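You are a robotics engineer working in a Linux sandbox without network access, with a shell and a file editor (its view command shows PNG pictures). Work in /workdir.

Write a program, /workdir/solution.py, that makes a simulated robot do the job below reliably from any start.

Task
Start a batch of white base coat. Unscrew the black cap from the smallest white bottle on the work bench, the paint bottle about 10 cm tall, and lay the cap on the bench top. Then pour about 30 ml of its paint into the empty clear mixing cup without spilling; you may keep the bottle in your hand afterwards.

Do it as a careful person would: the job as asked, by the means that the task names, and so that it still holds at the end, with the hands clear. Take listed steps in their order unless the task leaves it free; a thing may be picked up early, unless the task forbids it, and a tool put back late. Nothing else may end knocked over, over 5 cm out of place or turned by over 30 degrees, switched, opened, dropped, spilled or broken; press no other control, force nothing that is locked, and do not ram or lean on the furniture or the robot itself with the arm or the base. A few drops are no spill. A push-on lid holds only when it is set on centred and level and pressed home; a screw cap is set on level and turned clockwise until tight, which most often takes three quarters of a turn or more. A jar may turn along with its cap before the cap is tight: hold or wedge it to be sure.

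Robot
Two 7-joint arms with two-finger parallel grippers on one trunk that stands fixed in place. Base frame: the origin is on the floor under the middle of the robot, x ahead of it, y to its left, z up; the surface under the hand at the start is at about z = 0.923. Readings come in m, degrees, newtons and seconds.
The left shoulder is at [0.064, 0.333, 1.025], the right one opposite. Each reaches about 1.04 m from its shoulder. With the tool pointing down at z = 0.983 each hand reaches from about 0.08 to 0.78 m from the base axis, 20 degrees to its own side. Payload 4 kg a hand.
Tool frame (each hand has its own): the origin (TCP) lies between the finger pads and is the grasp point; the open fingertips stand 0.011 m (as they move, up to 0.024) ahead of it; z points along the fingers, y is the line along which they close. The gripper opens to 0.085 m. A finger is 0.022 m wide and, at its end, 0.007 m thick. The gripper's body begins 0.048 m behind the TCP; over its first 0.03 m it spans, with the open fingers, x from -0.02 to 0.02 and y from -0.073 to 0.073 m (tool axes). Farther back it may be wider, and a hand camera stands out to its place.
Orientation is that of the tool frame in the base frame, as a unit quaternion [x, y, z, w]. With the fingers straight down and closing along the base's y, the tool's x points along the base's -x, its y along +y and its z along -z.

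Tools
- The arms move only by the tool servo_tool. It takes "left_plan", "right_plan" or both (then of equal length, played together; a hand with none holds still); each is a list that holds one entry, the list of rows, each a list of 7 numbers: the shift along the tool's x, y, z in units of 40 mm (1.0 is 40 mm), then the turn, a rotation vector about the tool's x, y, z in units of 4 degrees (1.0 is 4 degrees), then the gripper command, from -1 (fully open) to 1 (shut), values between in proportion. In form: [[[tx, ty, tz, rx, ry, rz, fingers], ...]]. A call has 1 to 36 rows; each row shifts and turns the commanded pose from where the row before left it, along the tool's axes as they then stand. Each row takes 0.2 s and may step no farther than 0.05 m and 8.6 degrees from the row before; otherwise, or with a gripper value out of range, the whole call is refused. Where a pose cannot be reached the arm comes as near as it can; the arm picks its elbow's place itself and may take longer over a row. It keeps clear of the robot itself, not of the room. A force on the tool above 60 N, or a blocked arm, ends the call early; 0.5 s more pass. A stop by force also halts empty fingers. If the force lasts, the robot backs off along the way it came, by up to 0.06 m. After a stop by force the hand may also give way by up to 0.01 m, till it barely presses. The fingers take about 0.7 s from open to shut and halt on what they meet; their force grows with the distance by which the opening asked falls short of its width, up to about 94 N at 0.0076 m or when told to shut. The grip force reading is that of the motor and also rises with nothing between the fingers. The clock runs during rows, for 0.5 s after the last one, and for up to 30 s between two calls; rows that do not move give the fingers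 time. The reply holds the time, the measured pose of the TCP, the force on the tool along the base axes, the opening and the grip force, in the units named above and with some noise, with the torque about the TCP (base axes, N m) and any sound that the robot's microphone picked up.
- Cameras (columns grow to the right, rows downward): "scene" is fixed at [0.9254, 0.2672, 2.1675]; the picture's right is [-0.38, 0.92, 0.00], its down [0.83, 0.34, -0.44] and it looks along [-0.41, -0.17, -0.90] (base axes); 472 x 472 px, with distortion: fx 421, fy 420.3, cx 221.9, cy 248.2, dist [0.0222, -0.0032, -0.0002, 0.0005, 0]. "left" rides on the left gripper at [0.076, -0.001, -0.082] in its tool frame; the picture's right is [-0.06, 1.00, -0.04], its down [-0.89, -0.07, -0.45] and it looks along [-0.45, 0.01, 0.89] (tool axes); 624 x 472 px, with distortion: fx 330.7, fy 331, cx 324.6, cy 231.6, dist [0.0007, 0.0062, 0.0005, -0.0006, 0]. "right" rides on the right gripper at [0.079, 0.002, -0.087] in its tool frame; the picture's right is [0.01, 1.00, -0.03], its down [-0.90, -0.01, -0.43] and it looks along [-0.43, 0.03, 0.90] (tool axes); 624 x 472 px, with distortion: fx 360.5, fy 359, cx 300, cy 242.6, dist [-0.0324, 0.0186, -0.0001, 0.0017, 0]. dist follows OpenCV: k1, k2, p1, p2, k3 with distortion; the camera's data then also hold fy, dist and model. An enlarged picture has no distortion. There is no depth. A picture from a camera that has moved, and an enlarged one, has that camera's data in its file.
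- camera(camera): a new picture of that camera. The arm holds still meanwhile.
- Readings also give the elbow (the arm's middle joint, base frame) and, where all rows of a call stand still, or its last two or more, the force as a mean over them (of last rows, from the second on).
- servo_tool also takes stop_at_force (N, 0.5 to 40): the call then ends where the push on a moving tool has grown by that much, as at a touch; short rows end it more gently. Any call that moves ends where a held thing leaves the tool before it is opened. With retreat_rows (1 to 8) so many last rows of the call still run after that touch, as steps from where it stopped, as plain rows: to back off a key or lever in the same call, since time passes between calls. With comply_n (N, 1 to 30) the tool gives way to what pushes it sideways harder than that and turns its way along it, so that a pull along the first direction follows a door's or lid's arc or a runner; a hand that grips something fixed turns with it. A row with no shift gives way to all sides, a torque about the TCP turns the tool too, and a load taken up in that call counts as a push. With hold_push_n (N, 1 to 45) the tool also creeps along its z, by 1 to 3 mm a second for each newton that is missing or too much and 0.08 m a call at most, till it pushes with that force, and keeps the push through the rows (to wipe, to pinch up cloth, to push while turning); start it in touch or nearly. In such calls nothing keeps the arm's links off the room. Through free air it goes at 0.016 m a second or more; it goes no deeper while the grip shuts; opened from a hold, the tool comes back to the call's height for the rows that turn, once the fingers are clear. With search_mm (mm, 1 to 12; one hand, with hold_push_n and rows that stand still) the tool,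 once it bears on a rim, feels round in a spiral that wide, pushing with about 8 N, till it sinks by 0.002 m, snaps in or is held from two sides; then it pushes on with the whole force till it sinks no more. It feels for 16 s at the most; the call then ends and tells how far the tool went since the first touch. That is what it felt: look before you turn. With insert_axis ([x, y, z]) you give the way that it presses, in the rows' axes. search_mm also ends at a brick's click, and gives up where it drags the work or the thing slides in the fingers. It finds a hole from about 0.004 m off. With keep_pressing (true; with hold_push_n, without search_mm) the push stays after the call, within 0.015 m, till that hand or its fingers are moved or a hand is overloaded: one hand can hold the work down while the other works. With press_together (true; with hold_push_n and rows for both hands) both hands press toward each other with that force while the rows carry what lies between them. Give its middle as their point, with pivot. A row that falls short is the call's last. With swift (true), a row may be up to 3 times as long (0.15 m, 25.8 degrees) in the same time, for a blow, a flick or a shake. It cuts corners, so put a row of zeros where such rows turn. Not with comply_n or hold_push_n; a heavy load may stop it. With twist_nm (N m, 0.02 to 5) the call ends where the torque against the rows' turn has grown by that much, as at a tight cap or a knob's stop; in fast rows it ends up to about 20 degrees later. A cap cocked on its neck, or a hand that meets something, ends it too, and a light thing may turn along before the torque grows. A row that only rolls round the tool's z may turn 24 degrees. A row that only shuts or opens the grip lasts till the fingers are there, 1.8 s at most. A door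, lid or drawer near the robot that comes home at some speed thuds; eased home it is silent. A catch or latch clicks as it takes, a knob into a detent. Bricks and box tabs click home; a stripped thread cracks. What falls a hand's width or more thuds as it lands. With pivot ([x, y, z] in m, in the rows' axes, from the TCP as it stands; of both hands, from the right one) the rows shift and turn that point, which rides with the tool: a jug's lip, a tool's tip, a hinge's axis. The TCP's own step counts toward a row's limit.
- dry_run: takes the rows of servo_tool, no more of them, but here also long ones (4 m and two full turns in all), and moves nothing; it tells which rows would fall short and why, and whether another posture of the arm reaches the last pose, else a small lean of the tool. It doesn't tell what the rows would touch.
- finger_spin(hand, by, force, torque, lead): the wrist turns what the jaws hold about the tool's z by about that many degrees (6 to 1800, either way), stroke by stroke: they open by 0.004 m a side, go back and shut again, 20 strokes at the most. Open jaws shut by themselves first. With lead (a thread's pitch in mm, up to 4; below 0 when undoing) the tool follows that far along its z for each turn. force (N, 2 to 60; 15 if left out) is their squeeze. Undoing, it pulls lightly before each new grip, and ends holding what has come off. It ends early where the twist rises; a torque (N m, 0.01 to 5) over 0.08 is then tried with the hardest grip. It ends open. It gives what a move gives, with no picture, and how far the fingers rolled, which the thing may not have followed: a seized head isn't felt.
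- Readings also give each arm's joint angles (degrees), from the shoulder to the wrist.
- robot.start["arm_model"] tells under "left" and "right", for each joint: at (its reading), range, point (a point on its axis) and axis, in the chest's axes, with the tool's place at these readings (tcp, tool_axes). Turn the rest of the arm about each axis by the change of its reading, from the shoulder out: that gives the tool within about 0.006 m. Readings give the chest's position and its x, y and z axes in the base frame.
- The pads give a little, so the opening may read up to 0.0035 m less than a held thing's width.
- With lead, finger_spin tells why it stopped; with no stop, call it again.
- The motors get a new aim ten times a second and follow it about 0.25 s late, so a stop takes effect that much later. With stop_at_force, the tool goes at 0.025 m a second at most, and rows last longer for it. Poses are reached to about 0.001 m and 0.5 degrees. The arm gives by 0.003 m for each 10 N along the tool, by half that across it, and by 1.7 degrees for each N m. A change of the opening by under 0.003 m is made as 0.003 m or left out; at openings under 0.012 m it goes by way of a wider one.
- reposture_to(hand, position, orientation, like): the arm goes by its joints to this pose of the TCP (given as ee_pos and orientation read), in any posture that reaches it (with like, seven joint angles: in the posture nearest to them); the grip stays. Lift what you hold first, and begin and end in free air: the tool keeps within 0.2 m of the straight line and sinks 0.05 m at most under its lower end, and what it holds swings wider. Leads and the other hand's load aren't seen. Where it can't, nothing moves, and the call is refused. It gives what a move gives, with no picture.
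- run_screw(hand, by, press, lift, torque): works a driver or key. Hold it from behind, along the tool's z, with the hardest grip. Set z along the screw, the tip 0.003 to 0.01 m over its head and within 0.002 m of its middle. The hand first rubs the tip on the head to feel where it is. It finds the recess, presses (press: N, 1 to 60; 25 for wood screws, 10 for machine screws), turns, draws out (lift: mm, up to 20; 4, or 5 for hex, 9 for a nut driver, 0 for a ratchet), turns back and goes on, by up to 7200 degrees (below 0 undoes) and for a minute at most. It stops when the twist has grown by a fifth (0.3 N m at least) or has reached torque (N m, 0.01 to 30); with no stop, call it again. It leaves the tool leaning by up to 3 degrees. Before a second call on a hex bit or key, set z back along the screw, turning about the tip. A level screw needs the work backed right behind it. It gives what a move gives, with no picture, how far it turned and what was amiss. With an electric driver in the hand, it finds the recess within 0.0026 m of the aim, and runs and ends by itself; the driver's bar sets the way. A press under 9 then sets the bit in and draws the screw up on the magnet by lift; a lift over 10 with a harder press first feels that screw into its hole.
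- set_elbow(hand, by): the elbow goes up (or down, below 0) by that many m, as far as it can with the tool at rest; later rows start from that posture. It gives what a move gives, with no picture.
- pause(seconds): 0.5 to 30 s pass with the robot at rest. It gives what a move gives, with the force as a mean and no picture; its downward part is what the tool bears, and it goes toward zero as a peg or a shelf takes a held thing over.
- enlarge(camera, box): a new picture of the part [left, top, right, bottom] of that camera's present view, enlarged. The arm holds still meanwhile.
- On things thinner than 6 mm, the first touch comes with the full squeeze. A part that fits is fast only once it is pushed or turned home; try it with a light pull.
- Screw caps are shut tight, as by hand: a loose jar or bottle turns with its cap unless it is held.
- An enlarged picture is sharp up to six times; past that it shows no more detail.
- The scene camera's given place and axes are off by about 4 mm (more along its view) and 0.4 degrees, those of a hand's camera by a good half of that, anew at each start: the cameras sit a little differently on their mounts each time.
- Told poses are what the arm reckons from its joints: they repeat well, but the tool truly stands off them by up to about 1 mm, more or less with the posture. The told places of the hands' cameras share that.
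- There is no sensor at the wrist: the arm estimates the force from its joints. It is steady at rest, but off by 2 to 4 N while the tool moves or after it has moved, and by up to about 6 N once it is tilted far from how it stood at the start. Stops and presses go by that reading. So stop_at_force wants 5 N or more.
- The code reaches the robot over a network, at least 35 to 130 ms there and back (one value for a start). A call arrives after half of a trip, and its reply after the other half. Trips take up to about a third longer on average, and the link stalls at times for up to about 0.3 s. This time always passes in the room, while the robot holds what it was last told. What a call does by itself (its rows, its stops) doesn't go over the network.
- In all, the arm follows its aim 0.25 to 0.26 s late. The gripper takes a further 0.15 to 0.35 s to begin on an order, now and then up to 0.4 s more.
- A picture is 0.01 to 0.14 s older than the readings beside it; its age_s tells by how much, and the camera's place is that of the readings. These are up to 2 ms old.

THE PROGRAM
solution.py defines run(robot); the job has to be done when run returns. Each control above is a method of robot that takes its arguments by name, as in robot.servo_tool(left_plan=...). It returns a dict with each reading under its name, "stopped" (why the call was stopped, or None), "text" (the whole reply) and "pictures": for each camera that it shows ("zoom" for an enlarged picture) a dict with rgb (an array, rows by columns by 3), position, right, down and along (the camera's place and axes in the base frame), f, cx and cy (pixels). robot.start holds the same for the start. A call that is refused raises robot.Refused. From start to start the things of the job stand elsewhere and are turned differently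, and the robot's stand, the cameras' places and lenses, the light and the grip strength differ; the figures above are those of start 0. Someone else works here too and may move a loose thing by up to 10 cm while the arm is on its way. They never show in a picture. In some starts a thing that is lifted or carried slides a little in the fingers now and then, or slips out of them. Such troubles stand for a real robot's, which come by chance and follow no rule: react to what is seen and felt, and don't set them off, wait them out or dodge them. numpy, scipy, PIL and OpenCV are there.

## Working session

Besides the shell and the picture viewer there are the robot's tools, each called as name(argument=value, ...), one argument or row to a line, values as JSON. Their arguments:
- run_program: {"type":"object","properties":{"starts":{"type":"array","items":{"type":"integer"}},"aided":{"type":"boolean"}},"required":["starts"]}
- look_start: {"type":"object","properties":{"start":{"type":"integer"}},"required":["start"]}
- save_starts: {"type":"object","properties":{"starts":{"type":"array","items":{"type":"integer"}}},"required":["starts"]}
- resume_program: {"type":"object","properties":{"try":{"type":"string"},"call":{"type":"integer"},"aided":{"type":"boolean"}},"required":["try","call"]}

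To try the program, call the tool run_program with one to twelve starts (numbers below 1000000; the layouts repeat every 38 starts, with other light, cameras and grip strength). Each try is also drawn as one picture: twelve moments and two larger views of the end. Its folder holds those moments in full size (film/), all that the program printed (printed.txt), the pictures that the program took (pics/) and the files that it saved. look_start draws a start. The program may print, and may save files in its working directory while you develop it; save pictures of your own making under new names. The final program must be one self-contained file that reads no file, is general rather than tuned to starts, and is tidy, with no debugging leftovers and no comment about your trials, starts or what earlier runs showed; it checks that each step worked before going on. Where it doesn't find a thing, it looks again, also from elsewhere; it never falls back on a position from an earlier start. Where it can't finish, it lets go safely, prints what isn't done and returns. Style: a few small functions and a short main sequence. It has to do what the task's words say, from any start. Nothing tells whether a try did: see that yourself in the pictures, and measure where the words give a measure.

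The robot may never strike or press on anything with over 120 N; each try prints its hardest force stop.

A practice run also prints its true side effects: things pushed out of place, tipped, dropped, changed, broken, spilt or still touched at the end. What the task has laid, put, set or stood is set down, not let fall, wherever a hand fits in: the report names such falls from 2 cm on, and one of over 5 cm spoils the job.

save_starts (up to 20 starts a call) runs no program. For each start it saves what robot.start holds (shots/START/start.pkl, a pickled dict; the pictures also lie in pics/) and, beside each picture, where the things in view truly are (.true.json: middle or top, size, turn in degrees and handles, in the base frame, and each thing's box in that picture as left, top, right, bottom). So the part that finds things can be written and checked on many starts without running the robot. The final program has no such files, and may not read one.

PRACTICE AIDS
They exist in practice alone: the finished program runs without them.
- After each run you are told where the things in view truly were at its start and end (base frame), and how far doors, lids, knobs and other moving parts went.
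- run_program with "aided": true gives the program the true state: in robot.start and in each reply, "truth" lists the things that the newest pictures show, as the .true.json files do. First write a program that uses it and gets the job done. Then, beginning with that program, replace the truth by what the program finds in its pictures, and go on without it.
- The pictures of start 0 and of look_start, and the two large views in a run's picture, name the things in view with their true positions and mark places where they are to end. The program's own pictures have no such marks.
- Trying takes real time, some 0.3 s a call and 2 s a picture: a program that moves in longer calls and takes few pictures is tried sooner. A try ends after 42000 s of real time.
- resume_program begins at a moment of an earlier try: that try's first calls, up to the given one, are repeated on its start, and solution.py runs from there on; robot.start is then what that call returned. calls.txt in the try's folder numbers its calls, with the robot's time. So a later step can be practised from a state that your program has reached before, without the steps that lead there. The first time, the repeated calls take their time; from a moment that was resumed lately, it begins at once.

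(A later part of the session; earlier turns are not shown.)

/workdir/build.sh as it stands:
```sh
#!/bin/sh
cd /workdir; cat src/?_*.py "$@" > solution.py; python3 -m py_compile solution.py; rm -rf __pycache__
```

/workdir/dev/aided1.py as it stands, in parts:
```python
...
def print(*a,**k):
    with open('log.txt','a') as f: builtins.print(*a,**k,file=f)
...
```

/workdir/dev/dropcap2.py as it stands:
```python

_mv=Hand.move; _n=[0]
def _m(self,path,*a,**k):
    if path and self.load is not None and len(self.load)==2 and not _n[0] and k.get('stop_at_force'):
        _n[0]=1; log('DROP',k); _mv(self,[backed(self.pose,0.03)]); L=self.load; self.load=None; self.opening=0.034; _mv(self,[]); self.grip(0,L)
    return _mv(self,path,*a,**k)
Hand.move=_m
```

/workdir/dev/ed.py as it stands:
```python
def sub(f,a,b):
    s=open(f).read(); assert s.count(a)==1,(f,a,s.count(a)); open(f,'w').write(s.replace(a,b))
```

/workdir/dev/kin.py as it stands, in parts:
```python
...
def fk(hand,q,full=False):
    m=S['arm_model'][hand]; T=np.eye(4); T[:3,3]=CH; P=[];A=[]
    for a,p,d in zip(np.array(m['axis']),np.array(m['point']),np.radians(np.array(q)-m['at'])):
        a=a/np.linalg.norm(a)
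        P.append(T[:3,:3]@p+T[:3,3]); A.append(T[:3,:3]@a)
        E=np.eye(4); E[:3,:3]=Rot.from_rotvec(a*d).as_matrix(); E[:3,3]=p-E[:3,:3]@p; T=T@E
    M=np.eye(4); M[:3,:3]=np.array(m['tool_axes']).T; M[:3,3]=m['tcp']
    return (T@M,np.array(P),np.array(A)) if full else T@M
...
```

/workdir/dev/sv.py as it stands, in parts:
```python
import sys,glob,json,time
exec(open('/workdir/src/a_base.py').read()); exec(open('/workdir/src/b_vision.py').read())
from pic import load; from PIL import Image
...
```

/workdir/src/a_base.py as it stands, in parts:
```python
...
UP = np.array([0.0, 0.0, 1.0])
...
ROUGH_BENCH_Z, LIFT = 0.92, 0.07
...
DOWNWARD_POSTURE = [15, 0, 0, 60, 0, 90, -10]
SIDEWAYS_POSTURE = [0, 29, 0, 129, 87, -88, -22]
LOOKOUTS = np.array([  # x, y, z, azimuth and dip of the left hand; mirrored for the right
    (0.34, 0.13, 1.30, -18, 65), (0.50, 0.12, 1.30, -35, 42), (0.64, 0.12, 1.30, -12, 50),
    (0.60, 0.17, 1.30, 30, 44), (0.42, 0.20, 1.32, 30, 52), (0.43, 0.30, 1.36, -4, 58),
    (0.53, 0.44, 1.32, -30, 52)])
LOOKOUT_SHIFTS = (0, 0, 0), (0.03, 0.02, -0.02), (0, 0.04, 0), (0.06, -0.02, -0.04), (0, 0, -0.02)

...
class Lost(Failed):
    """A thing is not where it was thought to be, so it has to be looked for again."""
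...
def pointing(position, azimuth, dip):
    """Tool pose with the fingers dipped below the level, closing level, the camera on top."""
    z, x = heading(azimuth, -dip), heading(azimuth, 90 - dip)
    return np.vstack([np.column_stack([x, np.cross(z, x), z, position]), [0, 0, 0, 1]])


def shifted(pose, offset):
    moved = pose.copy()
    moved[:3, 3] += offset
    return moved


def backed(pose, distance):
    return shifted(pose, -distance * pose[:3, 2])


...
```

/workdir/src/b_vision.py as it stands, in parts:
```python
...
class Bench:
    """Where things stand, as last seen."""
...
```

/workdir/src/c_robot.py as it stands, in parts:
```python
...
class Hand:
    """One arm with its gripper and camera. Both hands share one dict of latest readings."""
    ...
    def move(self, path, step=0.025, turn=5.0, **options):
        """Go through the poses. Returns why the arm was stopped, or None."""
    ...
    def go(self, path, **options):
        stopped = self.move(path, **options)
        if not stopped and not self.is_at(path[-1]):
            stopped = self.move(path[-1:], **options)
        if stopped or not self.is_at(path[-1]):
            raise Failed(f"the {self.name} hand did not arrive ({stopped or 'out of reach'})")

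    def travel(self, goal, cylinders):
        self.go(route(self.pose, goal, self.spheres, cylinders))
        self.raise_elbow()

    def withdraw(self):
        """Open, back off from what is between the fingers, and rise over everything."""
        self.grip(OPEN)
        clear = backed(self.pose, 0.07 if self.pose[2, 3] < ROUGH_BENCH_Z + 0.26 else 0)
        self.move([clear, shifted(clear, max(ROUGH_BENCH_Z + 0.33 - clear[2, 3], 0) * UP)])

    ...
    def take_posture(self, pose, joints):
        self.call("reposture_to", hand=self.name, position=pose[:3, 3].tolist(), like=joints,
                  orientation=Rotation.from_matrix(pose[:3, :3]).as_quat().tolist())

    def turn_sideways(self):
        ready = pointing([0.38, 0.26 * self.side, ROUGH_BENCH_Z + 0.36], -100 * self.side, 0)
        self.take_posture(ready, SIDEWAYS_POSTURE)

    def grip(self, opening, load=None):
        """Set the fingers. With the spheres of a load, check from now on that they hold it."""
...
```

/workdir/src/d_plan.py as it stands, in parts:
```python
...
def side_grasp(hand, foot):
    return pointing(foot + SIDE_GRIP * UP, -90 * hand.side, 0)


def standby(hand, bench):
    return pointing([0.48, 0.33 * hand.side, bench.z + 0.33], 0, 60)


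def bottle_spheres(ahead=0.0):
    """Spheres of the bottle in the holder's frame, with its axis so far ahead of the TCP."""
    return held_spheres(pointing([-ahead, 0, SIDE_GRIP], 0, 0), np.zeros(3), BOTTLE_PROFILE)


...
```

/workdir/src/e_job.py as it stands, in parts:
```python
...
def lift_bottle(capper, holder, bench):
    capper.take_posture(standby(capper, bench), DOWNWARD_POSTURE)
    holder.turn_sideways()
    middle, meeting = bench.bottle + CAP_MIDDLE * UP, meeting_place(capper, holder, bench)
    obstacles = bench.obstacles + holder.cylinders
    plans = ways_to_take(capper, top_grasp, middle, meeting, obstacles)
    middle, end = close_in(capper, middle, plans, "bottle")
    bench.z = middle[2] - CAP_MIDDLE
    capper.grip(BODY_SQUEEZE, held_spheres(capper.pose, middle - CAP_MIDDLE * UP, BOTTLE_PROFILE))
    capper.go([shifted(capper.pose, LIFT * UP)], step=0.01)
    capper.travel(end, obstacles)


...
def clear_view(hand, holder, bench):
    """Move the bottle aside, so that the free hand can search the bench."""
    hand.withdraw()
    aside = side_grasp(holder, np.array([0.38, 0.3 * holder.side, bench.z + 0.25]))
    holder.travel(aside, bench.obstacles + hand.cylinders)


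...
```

```bash
cd /workdir/dev && python3 - <<'EOF'
from kin import *
import re
np.set_printoptions(precision=2,suppress=True,linewidth=170)
last={}
for l in open('/workdir/runs/028_start1027/log.txt'):
    r=re.search(r'(servo_tool|set_elbow|reposture_to|finger_spin) (left|right) \[.*gap \S+ \[([^\]]*)\]',l)
    if 'choose' in l: print(l.strip()[:110])
    if 'fit_cup' in l: break
    if r:
        q=np.array([int(x) for x in r.group(3).split()]); h=r.group(2)
        if np.abs(q-last.get(h,0))[:4].max()<8: continue
        last[h]=q; T,P,A=fk(h,q,True); print(r.group(1)[:5],h[0],q,'tcp',T[:3,3],'el',P[3],'wr',P[5])
EOF
```

```text
servo r [ 35   9  -1  66   0 106 144] tcp [ 0.35 -0.12  1.21] el [ 0.12 -0.3   1.44] wr [ 0.36 -0.11  1.52]
servo r [ 35  10  -1  57   0 112 144] tcp [ 0.36 -0.11  1.25] el [ 0.12 -0.29  1.44] wr [ 0.35 -0.12  1.56]
repos r [ 28  -8 -13  71   8  93 -21] tcp [ 0.34 -0.13  1.3 ] el [ 0.01 -0.36  1.44] wr [ 0.21 -0.17  1.58]
servo l [ 29   2   1  67   0 111 152] tcp [0.33 0.18 1.25] el [0.08 0.33 1.45] wr [0.33 0.18 1.56]
repos l [ 26  -8 -14  71   7  93 -20] tcp [0.34 0.13 1.3 ] el [0.01 0.36 1.44] wr [0.22 0.17 1.58]
servo l [ 27  -6   8  85 -14  56  20] tcp [0.5  0.12 1.29] el [0.02 0.35 1.44] wr [0.31 0.25 1.5 ]
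servo l [29 18  9 52  3 72 -9] tcp [0.64 0.12 1.29] el [0.18 0.27 1.42] wr [0.45 0.16 1.53]
servo l [ 50  19  21  54  32  83 -58] tcp [0.6  0.17 1.3 ] el [0.15 0.23 1.42] wr [0.4  0.06 1.52]
servo l [ 62   1  13  67  38 101 -68] tcp [0.42 0.2  1.32] el [0.07 0.32 1.45] wr [0.26 0.1  1.56]
servo l [ 62 -11  38  63  17  95 -13] tcp [0.43 0.3  1.36] el [0.03 0.4  1.44] wr [0.27 0.31 1.62]
servo l [ 98 -27  88  57  11  89  30] tcp [0.53 0.45 1.31] el [0.1  0.51 1.4 ] wr [0.37 0.54 1.56]
servo r [ 25  -6   7  84 -14  56  20] tcp [ 0.5  -0.12  1.3 ] el [ 0.02 -0.35  1.44] wr [ 0.31 -0.25  1.51]
servo r [ 28  17   7  52   4  71 -10] tcp [ 0.64 -0.11  1.3 ] el [ 0.17 -0.28  1.43] wr [ 0.44 -0.16  1.54]
servo r [ 50  20  22  54  32  84 -58] tcp [ 0.6  -0.17  1.29] el [ 0.16 -0.22  1.42] wr [ 0.41 -0.06  1.51]
servo r [ 63   0  14  67  38 101 -67] tcp [ 0.42 -0.2   1.32] el [ 0.07 -0.33  1.45] wr [ 0.25 -0.11  1.57]
servo r [ 62 -12  38  63  17  95 -13] tcp [ 0.43 -0.31  1.36] el [ 0.03 -0.41  1.44] wr [ 0.26 -0.32  1.62]
servo r [ 98 -26  88  57  10  88  31] tcp [ 0.53 -0.44  1.32] el [ 0.1  -0.51  1.41] wr [ 0.37 -0.53  1.57]
repos r [-5 -6 -4 83 -1 73  1] tcp [ 0.48 -0.33  1.25] el [ 0.02 -0.33  1.44] wr [ 0.32 -0.33  1.51]
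repos l [ -68   33  -56   92  124 -105  -70] tcp [0.38 0.26 1.28] el [0.14 0.54 1.38] wr [0.43 0.57 1.28]
72.7 choose ways_to_take right [{'dip': 75, 'yaw': 0}, 0.149, True]
servo r [ 23  18 -31  84  12  66  -9] tcp [0.41 0.03 1.08] el [ 0.18 -0.29  1.43] wr [ 0.36 -0.03  1.38]
servo r [ 18   9 -31  89   6  68  -4] tcp [ 0.38 -0.02  1.11] el [ 0.12 -0.32  1.44] wr [ 0.32 -0.08  1.4 ]
servo l [-46  48 -52 128 109 -58 -25] tcp [0.38 0.08 1.07] el [0.27 0.56 1.31] wr [0.38 0.39 1.07]
servo l [-31  51 -56 128  88 -48 -12] tcp [ 0.39 -0.02  1.07] el [0.33 0.5  1.29] wr [0.38 0.29 1.07]
servo r [ 17   6 -30  78   3  82  -2] tcp [ 0.37 -0.04  1.18] el [ 0.1  -0.32  1.44] wr [ 0.31 -0.09  1.48]
servo r [ 32  10 -30  72  18  91 -60] tcp [ 0.35 -0.02  1.19] el [ 0.12 -0.3   1.44] wr [ 0.27 -0.02  1.49]
finge r [  6  21 -73  77  35  92 175] tcp [ 0.36 -0.02  1.16] el [ 0.21 -0.32  1.42] wr [ 0.28 -0.02  1.46]
servo r [ 25  12 -39  73  21  90  13] tcp [ 0.36 -0.02  1.18] el [ 0.14 -0.3   1.44] wr [ 0.28 -0.02  1.48]
servo r [ 33  11 -28  73  18  90 -59] tcp [ 0.36 -0.02  1.18] el [ 0.13 -0.29  1.44] wr [ 0.28 -0.02  1.48]
servo l [-53  48 -49 126 117 -64 -29] tcp [0.38 0.13 1.07] el [0.24 0.58 1.31] wr [0.38 0.44 1.07]
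145.2 choose ways_to_set_down right [{'yaw': -30}, 0.049, True]
servo r [ 23  25 -33  96  14  64 -30] tcp [ 0.35 -0.02  0.96] el [ 0.22 -0.27  1.41] wr [ 0.36 -0.02  1.27]
servo r [-9 -5 -7 80 -1 75  2] tcp [ 0.48 -0.34  1.26] el [ 0.02 -0.33  1.44] wr [ 0.33 -0.33  1.52]
servo l [-65  25 -61 115 111 -82 -55] tcp [0.38 0.13 1.23] el [0.13 0.49 1.41] wr [0.38 0.44 1.23]
159.6 choose ways_to_pour left [{'yaw': 40, 'swing': -70}, 0.031, True]
159.6 choose ways_to_watch right [{'yaw': 25, 'squint': 0, 'distance': 0.46}, 0.031, True]
servo r [-15  15  13 111 -81  62 118] tcp [ 0.59 -0.3   1.11] el [ 0.17 -0.36  1.43] wr [ 0.39 -0.49  1.25]
servo l [  0  59 -34  39 116 -48 -86] tcp [ 0.82 -0.07  1.23] el [0.42 0.34 1.24] wr [0.71 0.22 1.23]
```

```bash
cd /workdir && cat > dev/e5.py <<'EOF'

def run(robot):
    np.set_printoptions(precision=2,suppress=True,linewidth=200)
    readings = dict(robot.start)
    L,R = [Hand(robot, name, readings) for name in ("left", "right")]
    b=Bench(); b.z=0.93
    for h in (R,L): h.withdraw(); h.take_posture(standby(h,b),DOWNWARD_POSTURE)
    q=lambda: np.round(readings['left_joint angles']).astype(int)
    for x,y,az in ((0.5,0.28,-40),(0.46,0.24,-55),(0.55,0.28,-30)):
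        for foot in ((0.38,0.06,1.06),(0.5,-0.12,1.06)):
            L.take_posture(standby(L,b),DOWNWARD_POSTURE)
            L.take_posture(pointing([x,y,1.28],az,0),SIDEWAYS_POSTURE); E=[readings['left_elbow'][1]]; q0=q()
            g=side_grasp(L,np.array(foot)); up=shifted(backed(g,0.15),0.16*UP)
            try:
                for k,p in enumerate((backed(g,0.1),g,backed(g,0.15),up)):
                    L.go([p]); E.append(readings['left_elbow'][1])
                    if k==2: q2=q()
                print((x,y,az),foot[:2],np.array(E),q0,q2,q())
            except Failed as e: print((x,y,az),foot,E,q0,q(),e); L.move([shifted(L.pose,0.15*UP)])
EOF
./build.sh dev/e5.py
```

```text
(no output)
```

run_program(
  starts=[13],
  aided=true,
)

```text
start 13: the program ran to its end; ended at 175 s after 42 calls; force stops 0; side effects: none; picture: runs/031_start13/film.png
truly, at the start (base frame, m): white paint bottle middle [0.75, -0.106, 0.959], turned 180.0 degrees; work bench top top [0.927, 0.164, 0.911], turned -87.0 degrees; mixing cup middle [0.719, 0.087, 0.952], turned 146.0 degrees
truly, at the end (base frame, m): white paint bottle middle [0.75, -0.106, 0.959], turned 180.0 degrees; work bench top top [0.927, 0.164, 0.911], turned -87.0 degrees; mixing cup middle [0.719, 0.087, 0.952], turned 146.0 degrees; bottle cap middle [0.75, -0.106, 1.003], turned 180.0 degrees
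(0.5, 0.28, -40) (0.38, 0.06) [0.33 0.41 0.36 0.44 0.39] [-19  -3  17 124  83 -78 -57] [ -27   34    5  121  118 -105  -20] [ -30   16    1  109  109 -115  -50]
(0.5, 0.28, -40) (0.5, -0.12) [0.33 0.33 0.28 0.35 0.34] [-19  -3  16 124  83 -78 -58] [ -4  40  -3 108  92 -89 -33] [ -3  24  -3  97  92 -90 -59]
(0.46, 0.24, -55) (0.38, 0.06) [0.34 0.44 0.4  0.47 0.4 ] [-36   1   1 120  91 -91 -58] [ -33   35   -3  120  119 -101  -23] [ -34   16   -4  110  110 -113  -50]
(0.46, 0.24, -55) (0.5, -0.12) [0.34 0.32 0.28 0.35 0.35] [-23   1  14 121  91 -91 -58] [ -3  40  -2 107  92 -90 -33] [ -4  24  -3  97  92 -90 -59]
(0.55, 0.28, -30) (0.38, 0.06) [0.33 0.41 0.36 0.44 0.4 ] [-20  -3   5 125  70 -61 -53] [ -27   35    5  121  118 -105  -20] [ -34   16   -4  110  109 -113  -51]
(0.55, 0.28, -30) (0.5, -0.12) [0.33 0.32 0.28 0.35 0.35] [-14  -3  11 125  70 -61 -53] [ -4  40  -3 108  92 -89 -33] [ -4  24  -3  97  92 -90 -59]
```

```bash
cd /workdir/dev && cat > watchers.py <<'EOF'
from kin import *
import re,glob,sys
for d in [d for p in sys.argv[1:] for d in sorted(glob.glob('/workdir/runs/'+p+'*'))]:
    Ls=open(d+'/log.txt').read().split('\n')
    k=[i for i,l in enumerate(Ls) if 'choose ways_to_watch' in l]
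    if not k: continue
    k=k[0]; h=Ls[k].split()[3]; e=[i for i,l in enumerate(Ls) if 'fit_cup' in l][0]; s=[i for i,l in enumerate(Ls) if ' set_down ' in l][0]
    def Q(ls): return [[int(x) for x in r.group(1).split()] for l in ls for r in [re.search(r'\w+ '+h+r' \[.*gap \S+ \[([^\]]*)\]',l)] if r]
    out=[]
    for q in (Q(Ls[:s])[-1],Q(Ls[:k])[-1],Q(Ls[:e])[-1]):
        P=fk(h,q,True)[1]; out.append('%s e%.0f'%(q[:3],100*abs(P[3][1])))
    print(d.split('start')[1],h[0],' '.join(out),'w %.2f %.2f'%(P[5][0],abs(P[5][1])))
EOF
python3 watchers.py 027 028
```

```text
20 r [20, 29, -21] e27 [-5, -5, -5] e33 [-1, 31, 1] e34 w 0.49 0.34
21 l [28, 28, -22] e24 [-1, -6, -1] e33 [-13, 26, 44] e38 w 0.27 0.55
22 r [16, 17, -25] e30 [-6, -6, -5] e33 [8, 29, 3] e31 w 0.45 0.29
23 r [36, 28, -21] e22 [4, -5, 3] e34 [-4, 44, -8] e36 w 0.61 0.32
24 l [24, 19, -22] e28 [-1, -5, 0] e33 [-8, 45, -11] e38 w 0.61 0.35
25 r [20, 20, -22] e29 [-4, -6, -3] e33 [5, 28, 11] e32 w 0.44 0.35
1027 r [23, 22, -33] e28 [-9, -5, -7] e33 [-15, 15, 13] e36 w 0.39 0.49
1029 l [39, 30, -20] e20 [5, -6, 5] e34 [55, -52, 98] e61 w 0.16 0.63
1031 r [16, 22, -38] e29 [-16, -6, -13] e32 [-16, 43, -24] e41 w 0.57 0.34
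1033 r [26, 20, -25] e27 [-2, -6, -1] e33 [-8, 42, -8] e37 w 0.58 0.36
1035 r [30, 28, -19] e24 [2, -6, 2] e34 [6, 23, 39] e32 w 0.35 0.46
1037 r [31, 27, -25] e24 [-1, -5, 0] e33 [-8, 43, -9] e38 w 0.59 0.35
1039 r [17, 54, -22] e24 [-17, -5, -14] e32 [-19, 44, -25] e43 w 0.58 0.37
1041 l [19, 22, -27] e29 [-8, -6, -6] e33 [-33, 48, 2] e50 w 0.57 0.67
1043 r [31, 27, -7] e24 [8, -5, 8] e34 [4, 26, 49] e32 w 0.33 0.50
1045 l [30, 30, -22] e23 [0, -5, 0] e34 [57, -24, 87] e47 w 0.24 0.53
1047 l [32, 30, -21] e22 [1, -6, 1] e34 [-14, 27, 44] e38 w 0.27 0.55
1050 l [20, 15, -24] e30 [-3, -5, -2] e33 [-9, 45, -13] e38 w 0.61 0.35
```

```bash
cd /workdir && cp -r src dev/src_029 && python3 - <<'EOF'
exec(open('dev/ed.py').read())
sub('src/c_robot.py','''    def turn_sideways(self):
        ready = pointing([0.38, 0.26 * self.side, ROUGH_BENCH_Z + 0.36], -100 * self.side, 0)
        self.take_posture(ready, SIDEWAYS_POSTURE)

''','')
sub('src/d_plan.py','''def bottle_spheres(''','''def sideways_standby(hand, bench):
    """Turned in no farther than lets the elbow stay over the robot's stand, clear of the room."""
    return pointing([0.5, 0.29 * hand.side, bench.z + 0.36], -40 * hand.side, 0)


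def bottle_spheres(''')
sub('src/e_job.py','    holder.turn_sideways()\n','    holder.take_posture(sideways_standby(holder, bench), SIDEWAYS_POSTURE)\n')
sub('src/e_job.py','''    aside = side_grasp(holder, np.array([0.38, 0.3 * holder.side, bench.z + 0.25]))
    holder.travel(aside, bench.obstacles + hand.cylinders)''','''    holder.travel(sideways_standby(holder, bench), bench.obstacles + hand.cylinders)''')
sub('src/a_base.py','LOOKOUT_SHIFTS = (0, 0, 0), (0.03, 0.02, -0.02), (0, 0.04, 0), (0.06, -0.02, -0.04), (0, 0, -0.02)','LOOKOUT_SHIFTS = (0, 0, 0), (0.03, 0, -0.02), (0, -0.03, 0), (0.06, -0.02, -0.04), (0, 0, -0.02)')
EOF
./build.sh dev/harness.py
```

```text
(no output)
```

run_program(
  starts=[29],
  aided=true,
)

```text
start 29: the program ran to its end; ended at 225 s after 91 calls; force stops 0; side effects: none; picture: runs/032_start29/film.png
truly, at the start (base frame, m): white paint bottle middle [0.565, 0.054, 0.966], turned 91.0 degrees; work bench top top [0.765, -0.195, 0.917], turned 93.0 degrees; mixing cup middle [0.597, -0.061, 0.958], turned 23.0 degrees; bottle cap middle [0.565, 0.054, 1.009], turned 91.0 degrees; nitrile glove middle [0.558, 0.193, 0.929]; masking film roll middle [0.503, 0.346, 0.925], turned 161.0 degrees; cotton swab middle [0.56, -0.389, 0.919], turned 166.0 degrees
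truly, at the end (base frame, m): white paint bottle middle [0.64, 0.079, 0.966], turned 82.0 degrees; work bench top top [0.765, -0.195, 0.917], turned 93.0 degrees; mixing cup middle [0.597, -0.061, 0.958], turned 23.0 degrees; bottle cap middle [0.482, 0.082, 0.926], turned -19.0 degrees; nitrile glove middle [0.558, 0.193, 0.929]; paper slip middle [0.793, 0.066, 0.92], its own corners [[0.821, 0.057, 0.919], [0.786, 0.095, 0.919], [0.765, 0.076, 0.919], [0.801, 0.038, 0.919]], 100% lying open; cup lid middle [0.793, 0.066, 0.92], turned 93.0 degrees; nitrile glove middle [0.752, 0.221, 0.928]; bottle cap middle [0.814, -0.207, 1.076], turned 73.0 degrees; masking film roll middle [0.503, 0.346, 0.925], turned 161.0 degrees; gloss clear bottle middle [0.814, -0.207, 1.0], turned 73.0 degrees; cotton swab middle [0.56, -0.389, 0.919], turned 166.0 degrees; stir stick middle [0.665, 0.501, 0.972], turned 90.0 degrees
Not done: pour the paint; the left hand did not arrive (stopped in row 4 (left hand): the arm was blocked (upper arm on something outside); the commanded pose is now the measured one).
```

```bash
cd /workdir/dev && cat > hist.py <<'EOF'
from kin import *
import re,sys,glob
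np.set_printoptions(precision=2,suppress=True,linewidth=170)
last={}
for l in open(sorted(glob.glob('/workdir/runs/'+sys.argv[1]))[-1]+'/log.txt'):
    r=re.search(r'(servo_tool|set_elbow|reposture_to|finger_spin) (%s) \[.*gap \S+ \[([^\]]*)\]'%sys.argv[2],l)
    if 'choose' in l: print(l.strip()[:110])
    if 'fit_cup' in l: break
    if r:
        q=np.array([int(x) for x in r.group(3).split()]); h=r.group(2)
        if np.abs(q-last.get(h,0))[:4].max()<6: continue
        last[h]=q; T,P,A=fk(h,q,True); print(r.group(1)[:5],h[0],q,'tcp',T[:3,3],'el',P[3],'BLOCKED'*('blocked' in l))
EOF
python3 hist.py '0*_start29' left
```

```text
servo l [ 33   7  -1  69   0 104 146] tcp [0.35 0.13 1.21] el [0.11 0.31 1.44] 
servo l [ 33   8  -1  59   0 112 146] tcp [0.35 0.13 1.25] el [0.11 0.3  1.44] 
repos l [ 26  -8 -14  71   8  93 -21] tcp [0.34 0.13 1.3 ] el [0.01 0.36 1.44] 
servo l [ 24  -6   6  84 -14  56  20] tcp [0.5  0.12 1.3 ] el [0.02 0.35 1.44] 
servo l [28 17  9 52  3 71 -9] tcp [0.64 0.13 1.3 ] el [0.17 0.28 1.43] 
servo l [ 50  20  21  54  33  84 -59] tcp [0.6  0.17 1.3 ] el [0.16 0.22 1.42] 
servo l [ 62   0  13  67  38 101 -67] tcp [0.42 0.2  1.32] el [0.07 0.33 1.45] 
servo l [ 61 -11  38  62  16  95 -12] tcp [0.43 0.3  1.36] el [0.03 0.4  1.44] 
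servo l [ 97 -26  89  57   8  88  32] tcp [0.53 0.44 1.32] el [0.09 0.51 1.41] 
67.4 choose ways_to_take left [{'dip': 75, 'yaw': 0}, 0.033, True]
servo l [171 -31 120  78  32  72 -21] tcp [0.54 0.07 1.07] el [0.27 0.35 1.39] 
servo l [175 -38 125  84  38  61 -26] tcp [0.56 0.05 0.98] el [0.32 0.34 1.36] 
servo l [175 -35 123  75  34  71 -22] tcp [0.56 0.05 1.05] el [0.3  0.34 1.37] 
servo l [162 -27 111  80  26  75  -4] tcp [0.5  0.08 1.1 ] el [0.24 0.37 1.4 ] 
servo l [160 -23 109  69  23  88   0] tcp [0.49 0.1  1.18] el [0.21 0.37 1.41] 
servo l [174 -21 116  68  31  92 -51] tcp [0.47 0.08 1.19] el [0.21 0.33 1.42] 
servo l [172 -24 112  75  35  87 -55] tcp [0.48 0.08 1.14] el [0.23 0.34 1.41] 
servo l [ 174  -22  116   69   31   91 -170] tcp [0.47 0.08 1.18] el [0.21 0.33 1.42] 
servo l [169 -36  86  69  52 103 -15] tcp [0.48 0.08 1.18] el [0.3  0.37 1.37] 
servo l [170 -30  97  69  44  97 -60] tcp [0.48 0.08 1.18] el [0.26 0.35 1.39] 
175.0 choose ways_to_set_down left [{'yaw': -30}, 0.048, True]
servo l [169 -52  98  87  52  86 -42] tcp [0.48 0.08 0.96] el [0.38 0.38 1.29] 
servo l [107 -33  52  84  50  93 -41] tcp [0.48 0.33 1.25] el [0.13 0.54 1.38] 
189.7 choose ways_to_pour right [{'yaw': 20, 'swing': -50}, 0.028, True]
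189.7 choose ways_to_watch left [{'yaw': 40, 'squint': 0, 'distance': 0.31}, 0.063, True]
servo l [103 -34  52  93  48  80 -37] tcp [0.49 0.3  1.22] el [0.12 0.55 1.38] BLOCKED
servo l [103 -32  51  87  46  84 -34] tcp [0.48 0.3  1.25] el [0.12 0.54 1.38] 
servo l [ 35  30  13  39  -7 111  19] tcp [0.5  0.08 1.19] el [0.24 0.21 1.39] 
servo l [37 27 14 59 -7 94 20] tcp [0.5  0.08 1.11] el [0.22 0.22 1.4 ] 
213.2 choose ways_to_set_down left [{'yaw': 20}, 0.044, True]
servo l [ 28  49  16  40 -13  92   7] tcp [0.64 0.08 1.  ] el [0.34 0.19 1.3 ] 
servo l [ 27  50  16  30 -13 101   6] tcp [0.64 0.08 1.04] el [0.35 0.19 1.29] 
servo l [ 24  56  15   7 -14 117   3] tcp [0.64 0.08 1.09] el [0.38 0.19 1.26] 
```

```bash
cd /workdir && python3 - <<'EOF'
exec(open('dev/ed.py').read())
sub('src/a_base.py','''    (0.34, 0.13, 1.30, -18, 65), (0.50, 0.12, 1.30, -35, 42), (0.64, 0.12, 1.30, -12, 50),
    (0.60, 0.17, 1.30, 30, 44), (0.42, 0.20, 1.32, 30, 52), (0.43, 0.30, 1.36, -4, 58),
    (0.53, 0.44, 1.32, -30, 52)])''','''    (0.53, 0.44, 1.32, -30, 52), (0.43, 0.30, 1.36, -4, 58), (0.42, 0.20, 1.32, 30, 52),
    (0.60, 0.17, 1.30, 30, 44), (0.64, 0.12, 1.30, -12, 50), (0.50, 0.12, 1.30, -35, 42),
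    (0.34, 0.13, 1.30, -18, 65)])''')
EOF
./build.sh dev/harness.py
```

```text
(no output)
```

run_program(
  starts=[29],
  aided=true,
)

```text
start 29: the program ran to its end; ended at 243 s after 124 calls; force stops 0; side effects: none; picture: runs/033_start29/film.png
truly, at the start (base frame, m): white paint bottle middle [0.565, 0.054, 0.966], turned 91.0 degrees; work bench top top [0.765, -0.195, 0.917], turned 93.0 degrees; mixing cup middle [0.597, -0.061, 0.958], turned 23.0 degrees; bottle cap middle [0.565, 0.054, 1.009], turned 91.0 degrees; nitrile glove middle [0.558, 0.193, 0.929]; masking film roll middle [0.503, 0.346, 0.925], turned 161.0 degrees; cotton swab middle [0.56, -0.389, 0.919], turned 166.0 degrees
truly, at the end (base frame, m): white paint bottle middle [0.595, -0.07, 1.251], turned 33.0 degrees; work bench top top [0.765, -0.195, 0.917], turned 93.0 degrees; mixing cup middle [0.597, -0.061, 0.958], turned 23.0 degrees; nitrile glove middle [0.558, 0.193, 0.929]; bottle cap middle [0.478, 0.061, 0.926], turned 48.0 degrees; nitrile glove middle [0.752, 0.221, 0.928]; masking film roll middle [0.503, 0.346, 0.925], turned 161.0 degrees; paper slip middle [0.793, 0.066, 0.92], its own corners [[0.821, 0.057, 0.919], [0.786, 0.095, 0.919], [0.765, 0.076, 0.919], [0.801, 0.038, 0.919]], 100% lying open; cup lid middle [0.793, 0.066, 0.92], turned 93.0 degrees; bottle cap middle [0.814, -0.207, 1.076], turned 73.0 degrees; gloss clear bottle middle [0.814, -0.207, 1.0], turned 73.0 degrees; stir stick middle [0.665, 0.501, 0.972], turned 90.0 degrees; bottle cap middle [0.796, -0.425, 1.113], turned 149.0 degrees; tracing pad middle [0.76, 0.494, 0.952], turned 102.0 degrees; sketch pad middle [0.753, 0.504, 0.963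], turned 100.0 degrees; wrapped panel pack middle [0.763, 0.494, 0.933], turned 99.0 degrees
Done: the cap lies on the bench and the cup holds 29 ml.
```

```bash
cd /workdir/dev && python3 hist.py '0*_start29' 'left|right'
```

```text
servo l [ 33   7  -1  69   0 104 146] tcp [0.35 0.13 1.21] el [0.11 0.31 1.44] 
servo l [ 33   8  -1  59   0 112 146] tcp [0.35 0.13 1.25] el [0.11 0.3  1.44] 
repos l [-45  12 -15  55 -29  92  54] tcp [0.53 0.45 1.32] el [0.12 0.39 1.44] 
servo r [ 30   2   0  74   0 104 150] tcp [ 0.34 -0.17  1.21] el [ 0.08 -0.33  1.45] 
servo r [ 30   4   0  64   0 111 150] tcp [ 0.34 -0.17  1.25] el [ 0.09 -0.32  1.44] 
repos r [-44  11 -13  56 -30  92  54] tcp [ 0.53 -0.45  1.32] el [ 0.11 -0.39  1.44] 
servo l [-33  -7 -27  61  -9  94   6] tcp [0.43 0.3  1.36] el [0.01 0.31 1.44] 
servo l [-65 -16 -80  66  12  91 -46] tcp [0.42 0.21 1.32] el [-0.    0.22  1.43] 
servo l [-112  -32 -103   51   -6   80  -37] tcp [0.6  0.17 1.3 ] el [0.13 0.11 1.38] 
servo l [-131  -23 -125   51  -25   74    7] tcp [0.64 0.12 1.3 ] el [0.16 0.19 1.41] 
servo l [-110    8 -133   84   -6   55   16] tcp [0.5  0.12 1.3 ] el [0.03 0.38 1.44] 
servo l [-105    9 -154   72   16   94  -26] tcp [0.34 0.13 1.3 ] el [0.03 0.39 1.44] 
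servo r [-36  -8 -29  62  -9  93   7] tcp [ 0.43 -0.3   1.36] el [ 0.01 -0.3   1.44] 
servo r [-65 -15 -83  65  14  92 -47] tcp [ 0.42 -0.2   1.32] el [ 0.   -0.23  1.43] 
servo r [-111  -31 -104   52   -5   79  -37] tcp [ 0.6  -0.17  1.3 ] el [ 0.13 -0.12  1.38] 
servo r [-131  -23 -126   51  -24   74    6] tcp [ 0.64 -0.12  1.3 ] el [ 0.16 -0.19  1.41] 
servo r [-110    7 -132   83   -7   55   16] tcp [ 0.5  -0.12  1.3 ] el [ 0.03 -0.37  1.44] 
servo r [-104    8 -153   71   16   94  -26] tcp [ 0.34 -0.13  1.3 ] el [ 0.03 -0.38  1.44] 
repos l [-9 -5 -8 83 -2 73  2] tcp [0.48 0.32 1.24] el [0.02 0.33 1.44] 
repos r [-46   0  -8 124  83 -80 -56] tcp [ 0.5  -0.29  1.27] el [ 0.06 -0.33  1.45] 
64.8 choose ways_to_take left [{'dip': 75, 'yaw': 0}, 0.034, True]
servo l [ 14  24 -22  75  11  67  -8] tcp [0.55 0.07 1.07] el [0.23 0.29 1.41] 
servo l [ 16  31 -20  82  14  55 -10] tcp [0.57 0.06 0.97] el [0.27 0.28 1.39] 
servo l [ 16  28 -21  72  12  66  -8] tcp [0.57 0.05 1.06] el [0.25 0.28 1.4 ] 
servo l [ 10  20 -27  76   6  72   8] tcp [0.5  0.06 1.1 ] el [0.2  0.31 1.42] 
servo r [-17  44 -21 107  99 -78 -32] tcp [ 0.5  -0.04  1.07] el [ 0.34 -0.42  1.33] 
servo r [ -6  46 -25 106  89 -69 -29] tcp [0.49 0.06 1.06] el [ 0.36 -0.37  1.32] 
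servo l [ 10  17 -27  65   5  85  10] tcp [0.49 0.08 1.18] el [0.18 0.32 1.43] 
servo l [ 27  17 -19  64  16  88 -43] tcp [0.47 0.06 1.18] el [0.17 0.28 1.43] 
servo l [ 26  18 -19  70  16  82 -44] tcp [0.48 0.06 1.14] el [0.18 0.28 1.43] 
finge l [  43   16    6   70    7   83 -157] tcp [0.47 0.06 1.15] el [0.15 0.25 1.43] 
servo l [ 28  17 -17  64  15  88  -6] tcp [0.47 0.06 1.18] el [0.17 0.28 1.43] 
servo r [-22  45 -20 106 104 -82 -33] tcp [ 0.5  -0.09  1.06] el [ 0.33 -0.45  1.32] 
150.1 choose ways_to_set_down left [{'yaw': -30}, 0.033, True]
servo l [ 22  31 -16  83   9  67 -10] tcp [0.48 0.07 0.96] el [0.26 0.25 1.39] 
servo l [-1 -5 -1 82  0 74  0] tcp [0.48 0.33 1.24] el [0.02 0.33 1.44] 
servo r [-25  28 -23  97 101 -88 -58] tcp [ 0.5  -0.09  1.23] el [ 0.23 -0.42  1.4 ] 
164.9 choose ways_to_pour right [{'yaw': 20, 'swing': -30}, 0.042, True]
164.9 choose ways_to_watch left [{'yaw': 40, 'squint': 0, 'distance': 0.31}, 0.066, True]
servo l [ -5  32   7 107 -77  71 136] tcp [0.55 0.13 1.01] el [0.28 0.35 1.38] 
servo r [-14  14 -24 118  52 -51 -32] tcp [ 0.6  -0.07  1.23] el [ 0.16 -0.36  1.43] 
```

```bash
cd /workdir && python3 - <<'EOF'
exec(open('dev/ed.py').read())
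sub('src/a_base.py','''    (0.53, 0.44, 1.32, -30, 52), (0.43, 0.30, 1.36, -4, 58), (0.42, 0.20, 1.32, 30, 52),
    (0.60, 0.17, 1.30, 30, 44), (0.64, 0.12, 1.30, -12, 50), (0.50, 0.12, 1.30, -35, 42),
''','''    (0.53, 0.44, 1.32, -30, 52), (0.64, 0.12, 1.30, -12, 50), (0.60, 0.17, 1.30, 30, 44),
    (0.42, 0.20, 1.32, 30, 52), (0.43, 0.30, 1.36, -4, 58), (0.50, 0.12, 1.30, -35, 42),
''')
EOF
cat > dev/cupgone.py <<'EOF'

_pm=paint_ml; _k=[0]
def paint_ml(p,f):
    r=_pm(p,f)
    if r>8 and not _k[0]: _k[0]=1; raise Lost('TEST cup')
    return r
EOF
./build.sh dev/harness.py dev/dropcap2.py dev/cupgone.py
```

```text
(no output)
```

run_program(
  starts=[29,26,3,28],
  aided=true,
)

```text
start 29: the program ran to its end; ended at 406 s after 231 calls; force stops 0; side effects: none; picture: runs/034_start29/film.png
truly, at the start (base frame, m): white paint bottle middle [0.565, 0.054, 0.966], turned 91.0 degrees; work bench top top [0.765, -0.195, 0.917], turned 93.0 degrees; mixing cup middle [0.597, -0.061, 0.958], turned 23.0 degrees; bottle cap middle [0.565, 0.054, 1.009], turned 91.0 degrees; nitrile glove middle [0.558, 0.193, 0.929]; masking film roll middle [0.503, 0.346, 0.925], turned 161.0 degrees; cotton swab middle [0.56, -0.389, 0.919], turned 166.0 degrees
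truly, at the end (base frame, m): white paint bottle middle [0.591, -0.072, 1.243], turned 47.0 degrees; work bench top top [0.765, -0.195, 0.917], turned 93.0 degrees; mixing cup middle [0.597, -0.061, 0.958], turned 23.0 degrees; nitrile glove middle [0.558, 0.193, 0.929]; bottle cap middle [0.444, 0.069, 0.929], turned 150.0 degrees; nitrile glove middle [0.752, 0.221, 0.928]; masking film roll middle [0.503, 0.346, 0.925], turned 161.0 degrees; paper slip middle [0.793, 0.066, 0.92], its own corners [[0.821, 0.057, 0.919], [0.786, 0.095, 0.919], [0.765, 0.076, 0.919], [0.801, 0.038, 0.919]], 100% lying open; cup lid middle [0.793, 0.066, 0.92], turned 93.0 degrees; bottle cap middle [0.814, -0.207, 1.076], turned 73.0 degrees; gloss clear bottle middle [0.814, -0.207, 1.0], turned 73.0 degrees; stir stick middle [0.665, 0.501, 0.972], turned 90.0 degrees; bottle cap middle [0.796, -0.425, 1.113], turned 149.0 degrees; tracing pad middle [0.76, 0.494, 0.952], turned 102.0 degrees; sketch pad middle [0.753, 0.504, 0.963], turned 100.0 degrees; wrapped panel pack middle [0.763, 0.494, 0.933], turned 99.0 degrees
Looking again: the left hand has lost what it held.
Looking again: the cap is no longer where it was seen.
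Looking again: TEST cup.
Done: the cap lies on the bench and the cup holds 29 ml.

start 26: the program ran to its end; ended at 426 s after 249 calls; force stops 0; side effects: none; picture: runs/034_start26/film.png
truly, at the start (base frame, m): white paint bottle middle [0.438, 0.141, 0.967], turned 139.0 degrees; work bench top top [0.604, -0.129, 0.919], turned 94.0 degrees; mixing cup middle [0.831, -0.138, 0.96], turned -25.0 degrees; bottle cap middle [0.438, 0.141, 1.01], turned 139.0 degrees; bottle cap middle [0.637, -0.137, 1.077], turned 136.0 degrees; cotton swab middle [0.357, -0.267, 0.92], turned 146.0 degrees; nitrile glove middle [0.394, 0.257, 0.93]; gloss clear bottle middle [0.637, -0.137, 1.001], turned 136.0 degrees; bottle cap middle [0.639, -0.347, 1.114], turned 39.0 degrees; masking film roll middle [0.338, 0.41, 0.927], turned 162.0 degrees; bottle cap middle [0.581, -0.401, 1.01], turned 115.0 degrees; reducer bottle middle [0.639, -0.347, 1.02], turned 39.0 degrees; nitrile glove middle [0.587, 0.287, 0.929]; candy paint bottle middle [0.581, -0.401, 0.967], turned 115.0 degrees; paper slip middle [0.63, 0.133, 0.922], its own corners [[0.658, 0.124, 0.921], [0.622, 0.161, 0.921], [0.602, 0.142, 0.921], [0.638, 0.104, 0.921]], 100% lying open; cup lid middle [0.63, 0.133, 0.922], turned 94.0 degrees
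truly, at the end (base frame, m): white paint bottle middle [0.832, -0.132, 1.255], turned 167.0 degrees; work bench top top [0.604, -0.129, 0.919], turned 94.0 degrees; mixing cup middle [0.831, -0.138, 0.96], turned -25.0 degrees; bottle cap middle [0.639, -0.347, 1.114], turned 39.0 degrees; bottle cap middle [0.637, -0.137, 1.077], turned 136.0 degrees; reducer bottle middle [0.639, -0.347, 1.02], turned 39.0 degrees; bottle cap middle [0.581, -0.401, 1.01], turned 115.0 degrees; gloss clear bottle middle [0.637, -0.137, 1.001], turned 136.0 degrees; candy paint bottle middle [0.581, -0.401, 0.967], turned 115.0 degrees; sanding pad middle [0.688, -0.463, 0.92], turned 93.0 degrees; paper towel middle [0.418, -0.515, 0.934], its own corners [[0.524, -0.558, 0.924], [0.471, -0.425, 0.922], [0.311, -0.481, 0.919], [0.369, -0.574, 0.919]], 74% lying open; bottle cap middle [0.38, 0.04, 0.927], turned 8.0 degrees; right glasses arm middle [0.422, -0.605, 0.925], turned to 0.0 degrees (shut 84.0, open 0.0); paper slip middle [0.63, 0.133, 0.922], its own corners [[0.658, 0.124, 0.921], [0.622, 0.161, 0.921], [0.602, 0.142, 0.921], [0.638, 0.104, 0.921]], 100% lying open; cup lid middle [0.63, 0.133, 0.922], turned 94.0 degrees
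truly, parts that move: right glasses arm turns from 84 (shut) to 0 (open) degrees: 0 at the start, 0 to 0 on the way, 0 at the end
Looking again: the right hand has lost what it held.
Looking again: TEST cup.
Done: the cap lies on the bench and the cup holds 30 ml.

start 3: the program ran to its end; ended at 445 s after 241 calls; force stops 0; side effects: none; picture: runs/034_start3/film.png
truly, at the start (base frame, m): white paint bottle middle [0.405, 0.021, 0.966], turned 15.0 degrees; work bench top top [0.552, 0.131, 0.917], turned -89.0 degrees; mixing cup middle [0.396, 0.212, 0.959], turned -10.0 degrees; bottle cap middle [0.405, 0.021, 1.009], turned 15.0 degrees; bottle cap middle [0.52, 0.141, 1.076], turned -31.0 degrees; bottle cap middle [0.514, 0.361, 1.113], turned -123.0 degrees; gloss clear bottle middle [0.52, 0.141, 1.0], turned -31.0 degrees; reducer bottle middle [0.514, 0.361, 1.019], turned -123.0 degrees; paper slip middle [0.514, -0.129, 0.92], its own corners [[0.486, -0.119, 0.92], [0.52, -0.158, 0.92], [0.541, -0.139, 0.92], [0.507, -0.1, 0.92]], 100% lying open; cup lid middle [0.514, -0.129, 0.921], turned -89.0 degrees; nitrile glove middle [0.549, -0.285, 0.928]; bottle cap middle [0.588, 0.403, 1.009], turned -60.0 degrees; candy paint bottle middle [0.588, 0.403, 0.966], turned -60.0 degrees
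truly, at the end (base frame, m): white paint bottle middle [0.396, 0.204, 1.249], turned 6.0 degrees; work bench top top [0.552, 0.131, 0.917], turned -89.0 degrees; mixing cup middle [0.396, 0.212, 0.959], turned -10.0 degrees; bottle cap middle [0.52, 0.141, 1.076], turned -31.0 degrees; reducer bottle middle [0.514, 0.361, 1.019], turned -123.0 degrees; bottle cap middle [0.514, 0.361, 1.113], turned -123.0 degrees; gloss clear bottle middle [0.52, 0.141, 1.0], turned -31.0 degrees; bottle cap middle [0.588, 0.403, 1.009], turned -60.0 degrees; sanding pad middle [0.547, 0.507, 0.919], turned -69.0 degrees; candy paint bottle middle [0.588, 0.403, 0.966], turned -60.0 degrees; bottle cap middle [0.381, -0.061, 0.926], turned -39.0 degrees; light towel middle [0.506, 0.724, 0.924], its own corners [[0.347, 0.799, 0.919], [0.49, 0.58, 0.919], [0.679, 0.655, 0.919], [0.552, 0.872, 0.929]], 52% lying open; cotton swab middle [0.704, 0.231, 0.919], turned 4.0 degrees
Looking again: the left hand has lost what it held.
Looking again: TEST cup.
Done: the cap lies on the bench and the cup holds 31 ml.

start 28: the program ran to its end; ended at 405 s after 222 calls; force stops 0; side effects: none; picture: runs/034_start28/film.png
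truly, at the start (base frame, m): white paint bottle middle [0.702, -0.217, 0.976], turned -22.0 degrees; work bench top top [0.553, 0.087, 0.928], turned -89.0 degrees; mixing cup middle [0.297, 0.125, 0.969], turned -75.0 degrees; bottle cap middle [0.512, 0.098, 1.087], turned -37.0 degrees; gloss clear bottle middle [0.512, 0.098, 1.011], turned -37.0 degrees; bottle cap middle [0.511, 0.326, 1.124], turned -43.0 degrees; reducer bottle middle [0.511, 0.326, 1.029], turned -43.0 degrees; paper slip middle [0.516, -0.174, 0.931], its own corners [[0.488, -0.164, 0.93], [0.522, -0.203, 0.93], [0.543, -0.184, 0.93], [0.509, -0.145, 0.93]], 100% lying open; cup lid middle [0.516, -0.174, 0.931], turned -89.0 degrees; nitrile glove middle [0.552, -0.33, 0.938]; bottle cap middle [0.59, 0.377, 1.02], turned -111.0 degrees; bottle cap middle [0.702, -0.217, 1.02], turned -22.0 degrees; candy paint bottle middle [0.59, 0.377, 0.976], turned -111.0 degrees
truly, at the end (base frame, m): white paint bottle middle [0.386, -0.093, 1.072], turned 32.0 degrees; work bench top top [0.553, 0.087, 0.928], turned -89.0 degrees; mixing cup middle [0.297, 0.125, 0.969], turned -75.0 degrees; bottle cap middle [0.361, -0.099, 0.936], turned -120.0 degrees; paper slip middle [0.516, -0.174, 0.931], its own corners [[0.488, -0.164, 0.93], [0.522, -0.203, 0.93], [0.543, -0.184, 0.93], [0.509, -0.145, 0.93]], 100% lying open; cup lid middle [0.516, -0.174, 0.931], turned -89.0 degrees; bottle cap middle [0.512, 0.098, 1.087], turned -37.0 degrees; gloss clear bottle middle [0.512, 0.098, 1.011], turned -37.0 degrees; nitrile glove middle [0.552, -0.33, 0.938]; nitrile glove middle [0.747, -0.308, 0.939]
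Looking again: the right hand has lost what it held.
Looking again: TEST cup.
Looking again: the cup is no longer where it was seen.
Not done: pour the paint; the cup is no longer where it was seen.
```

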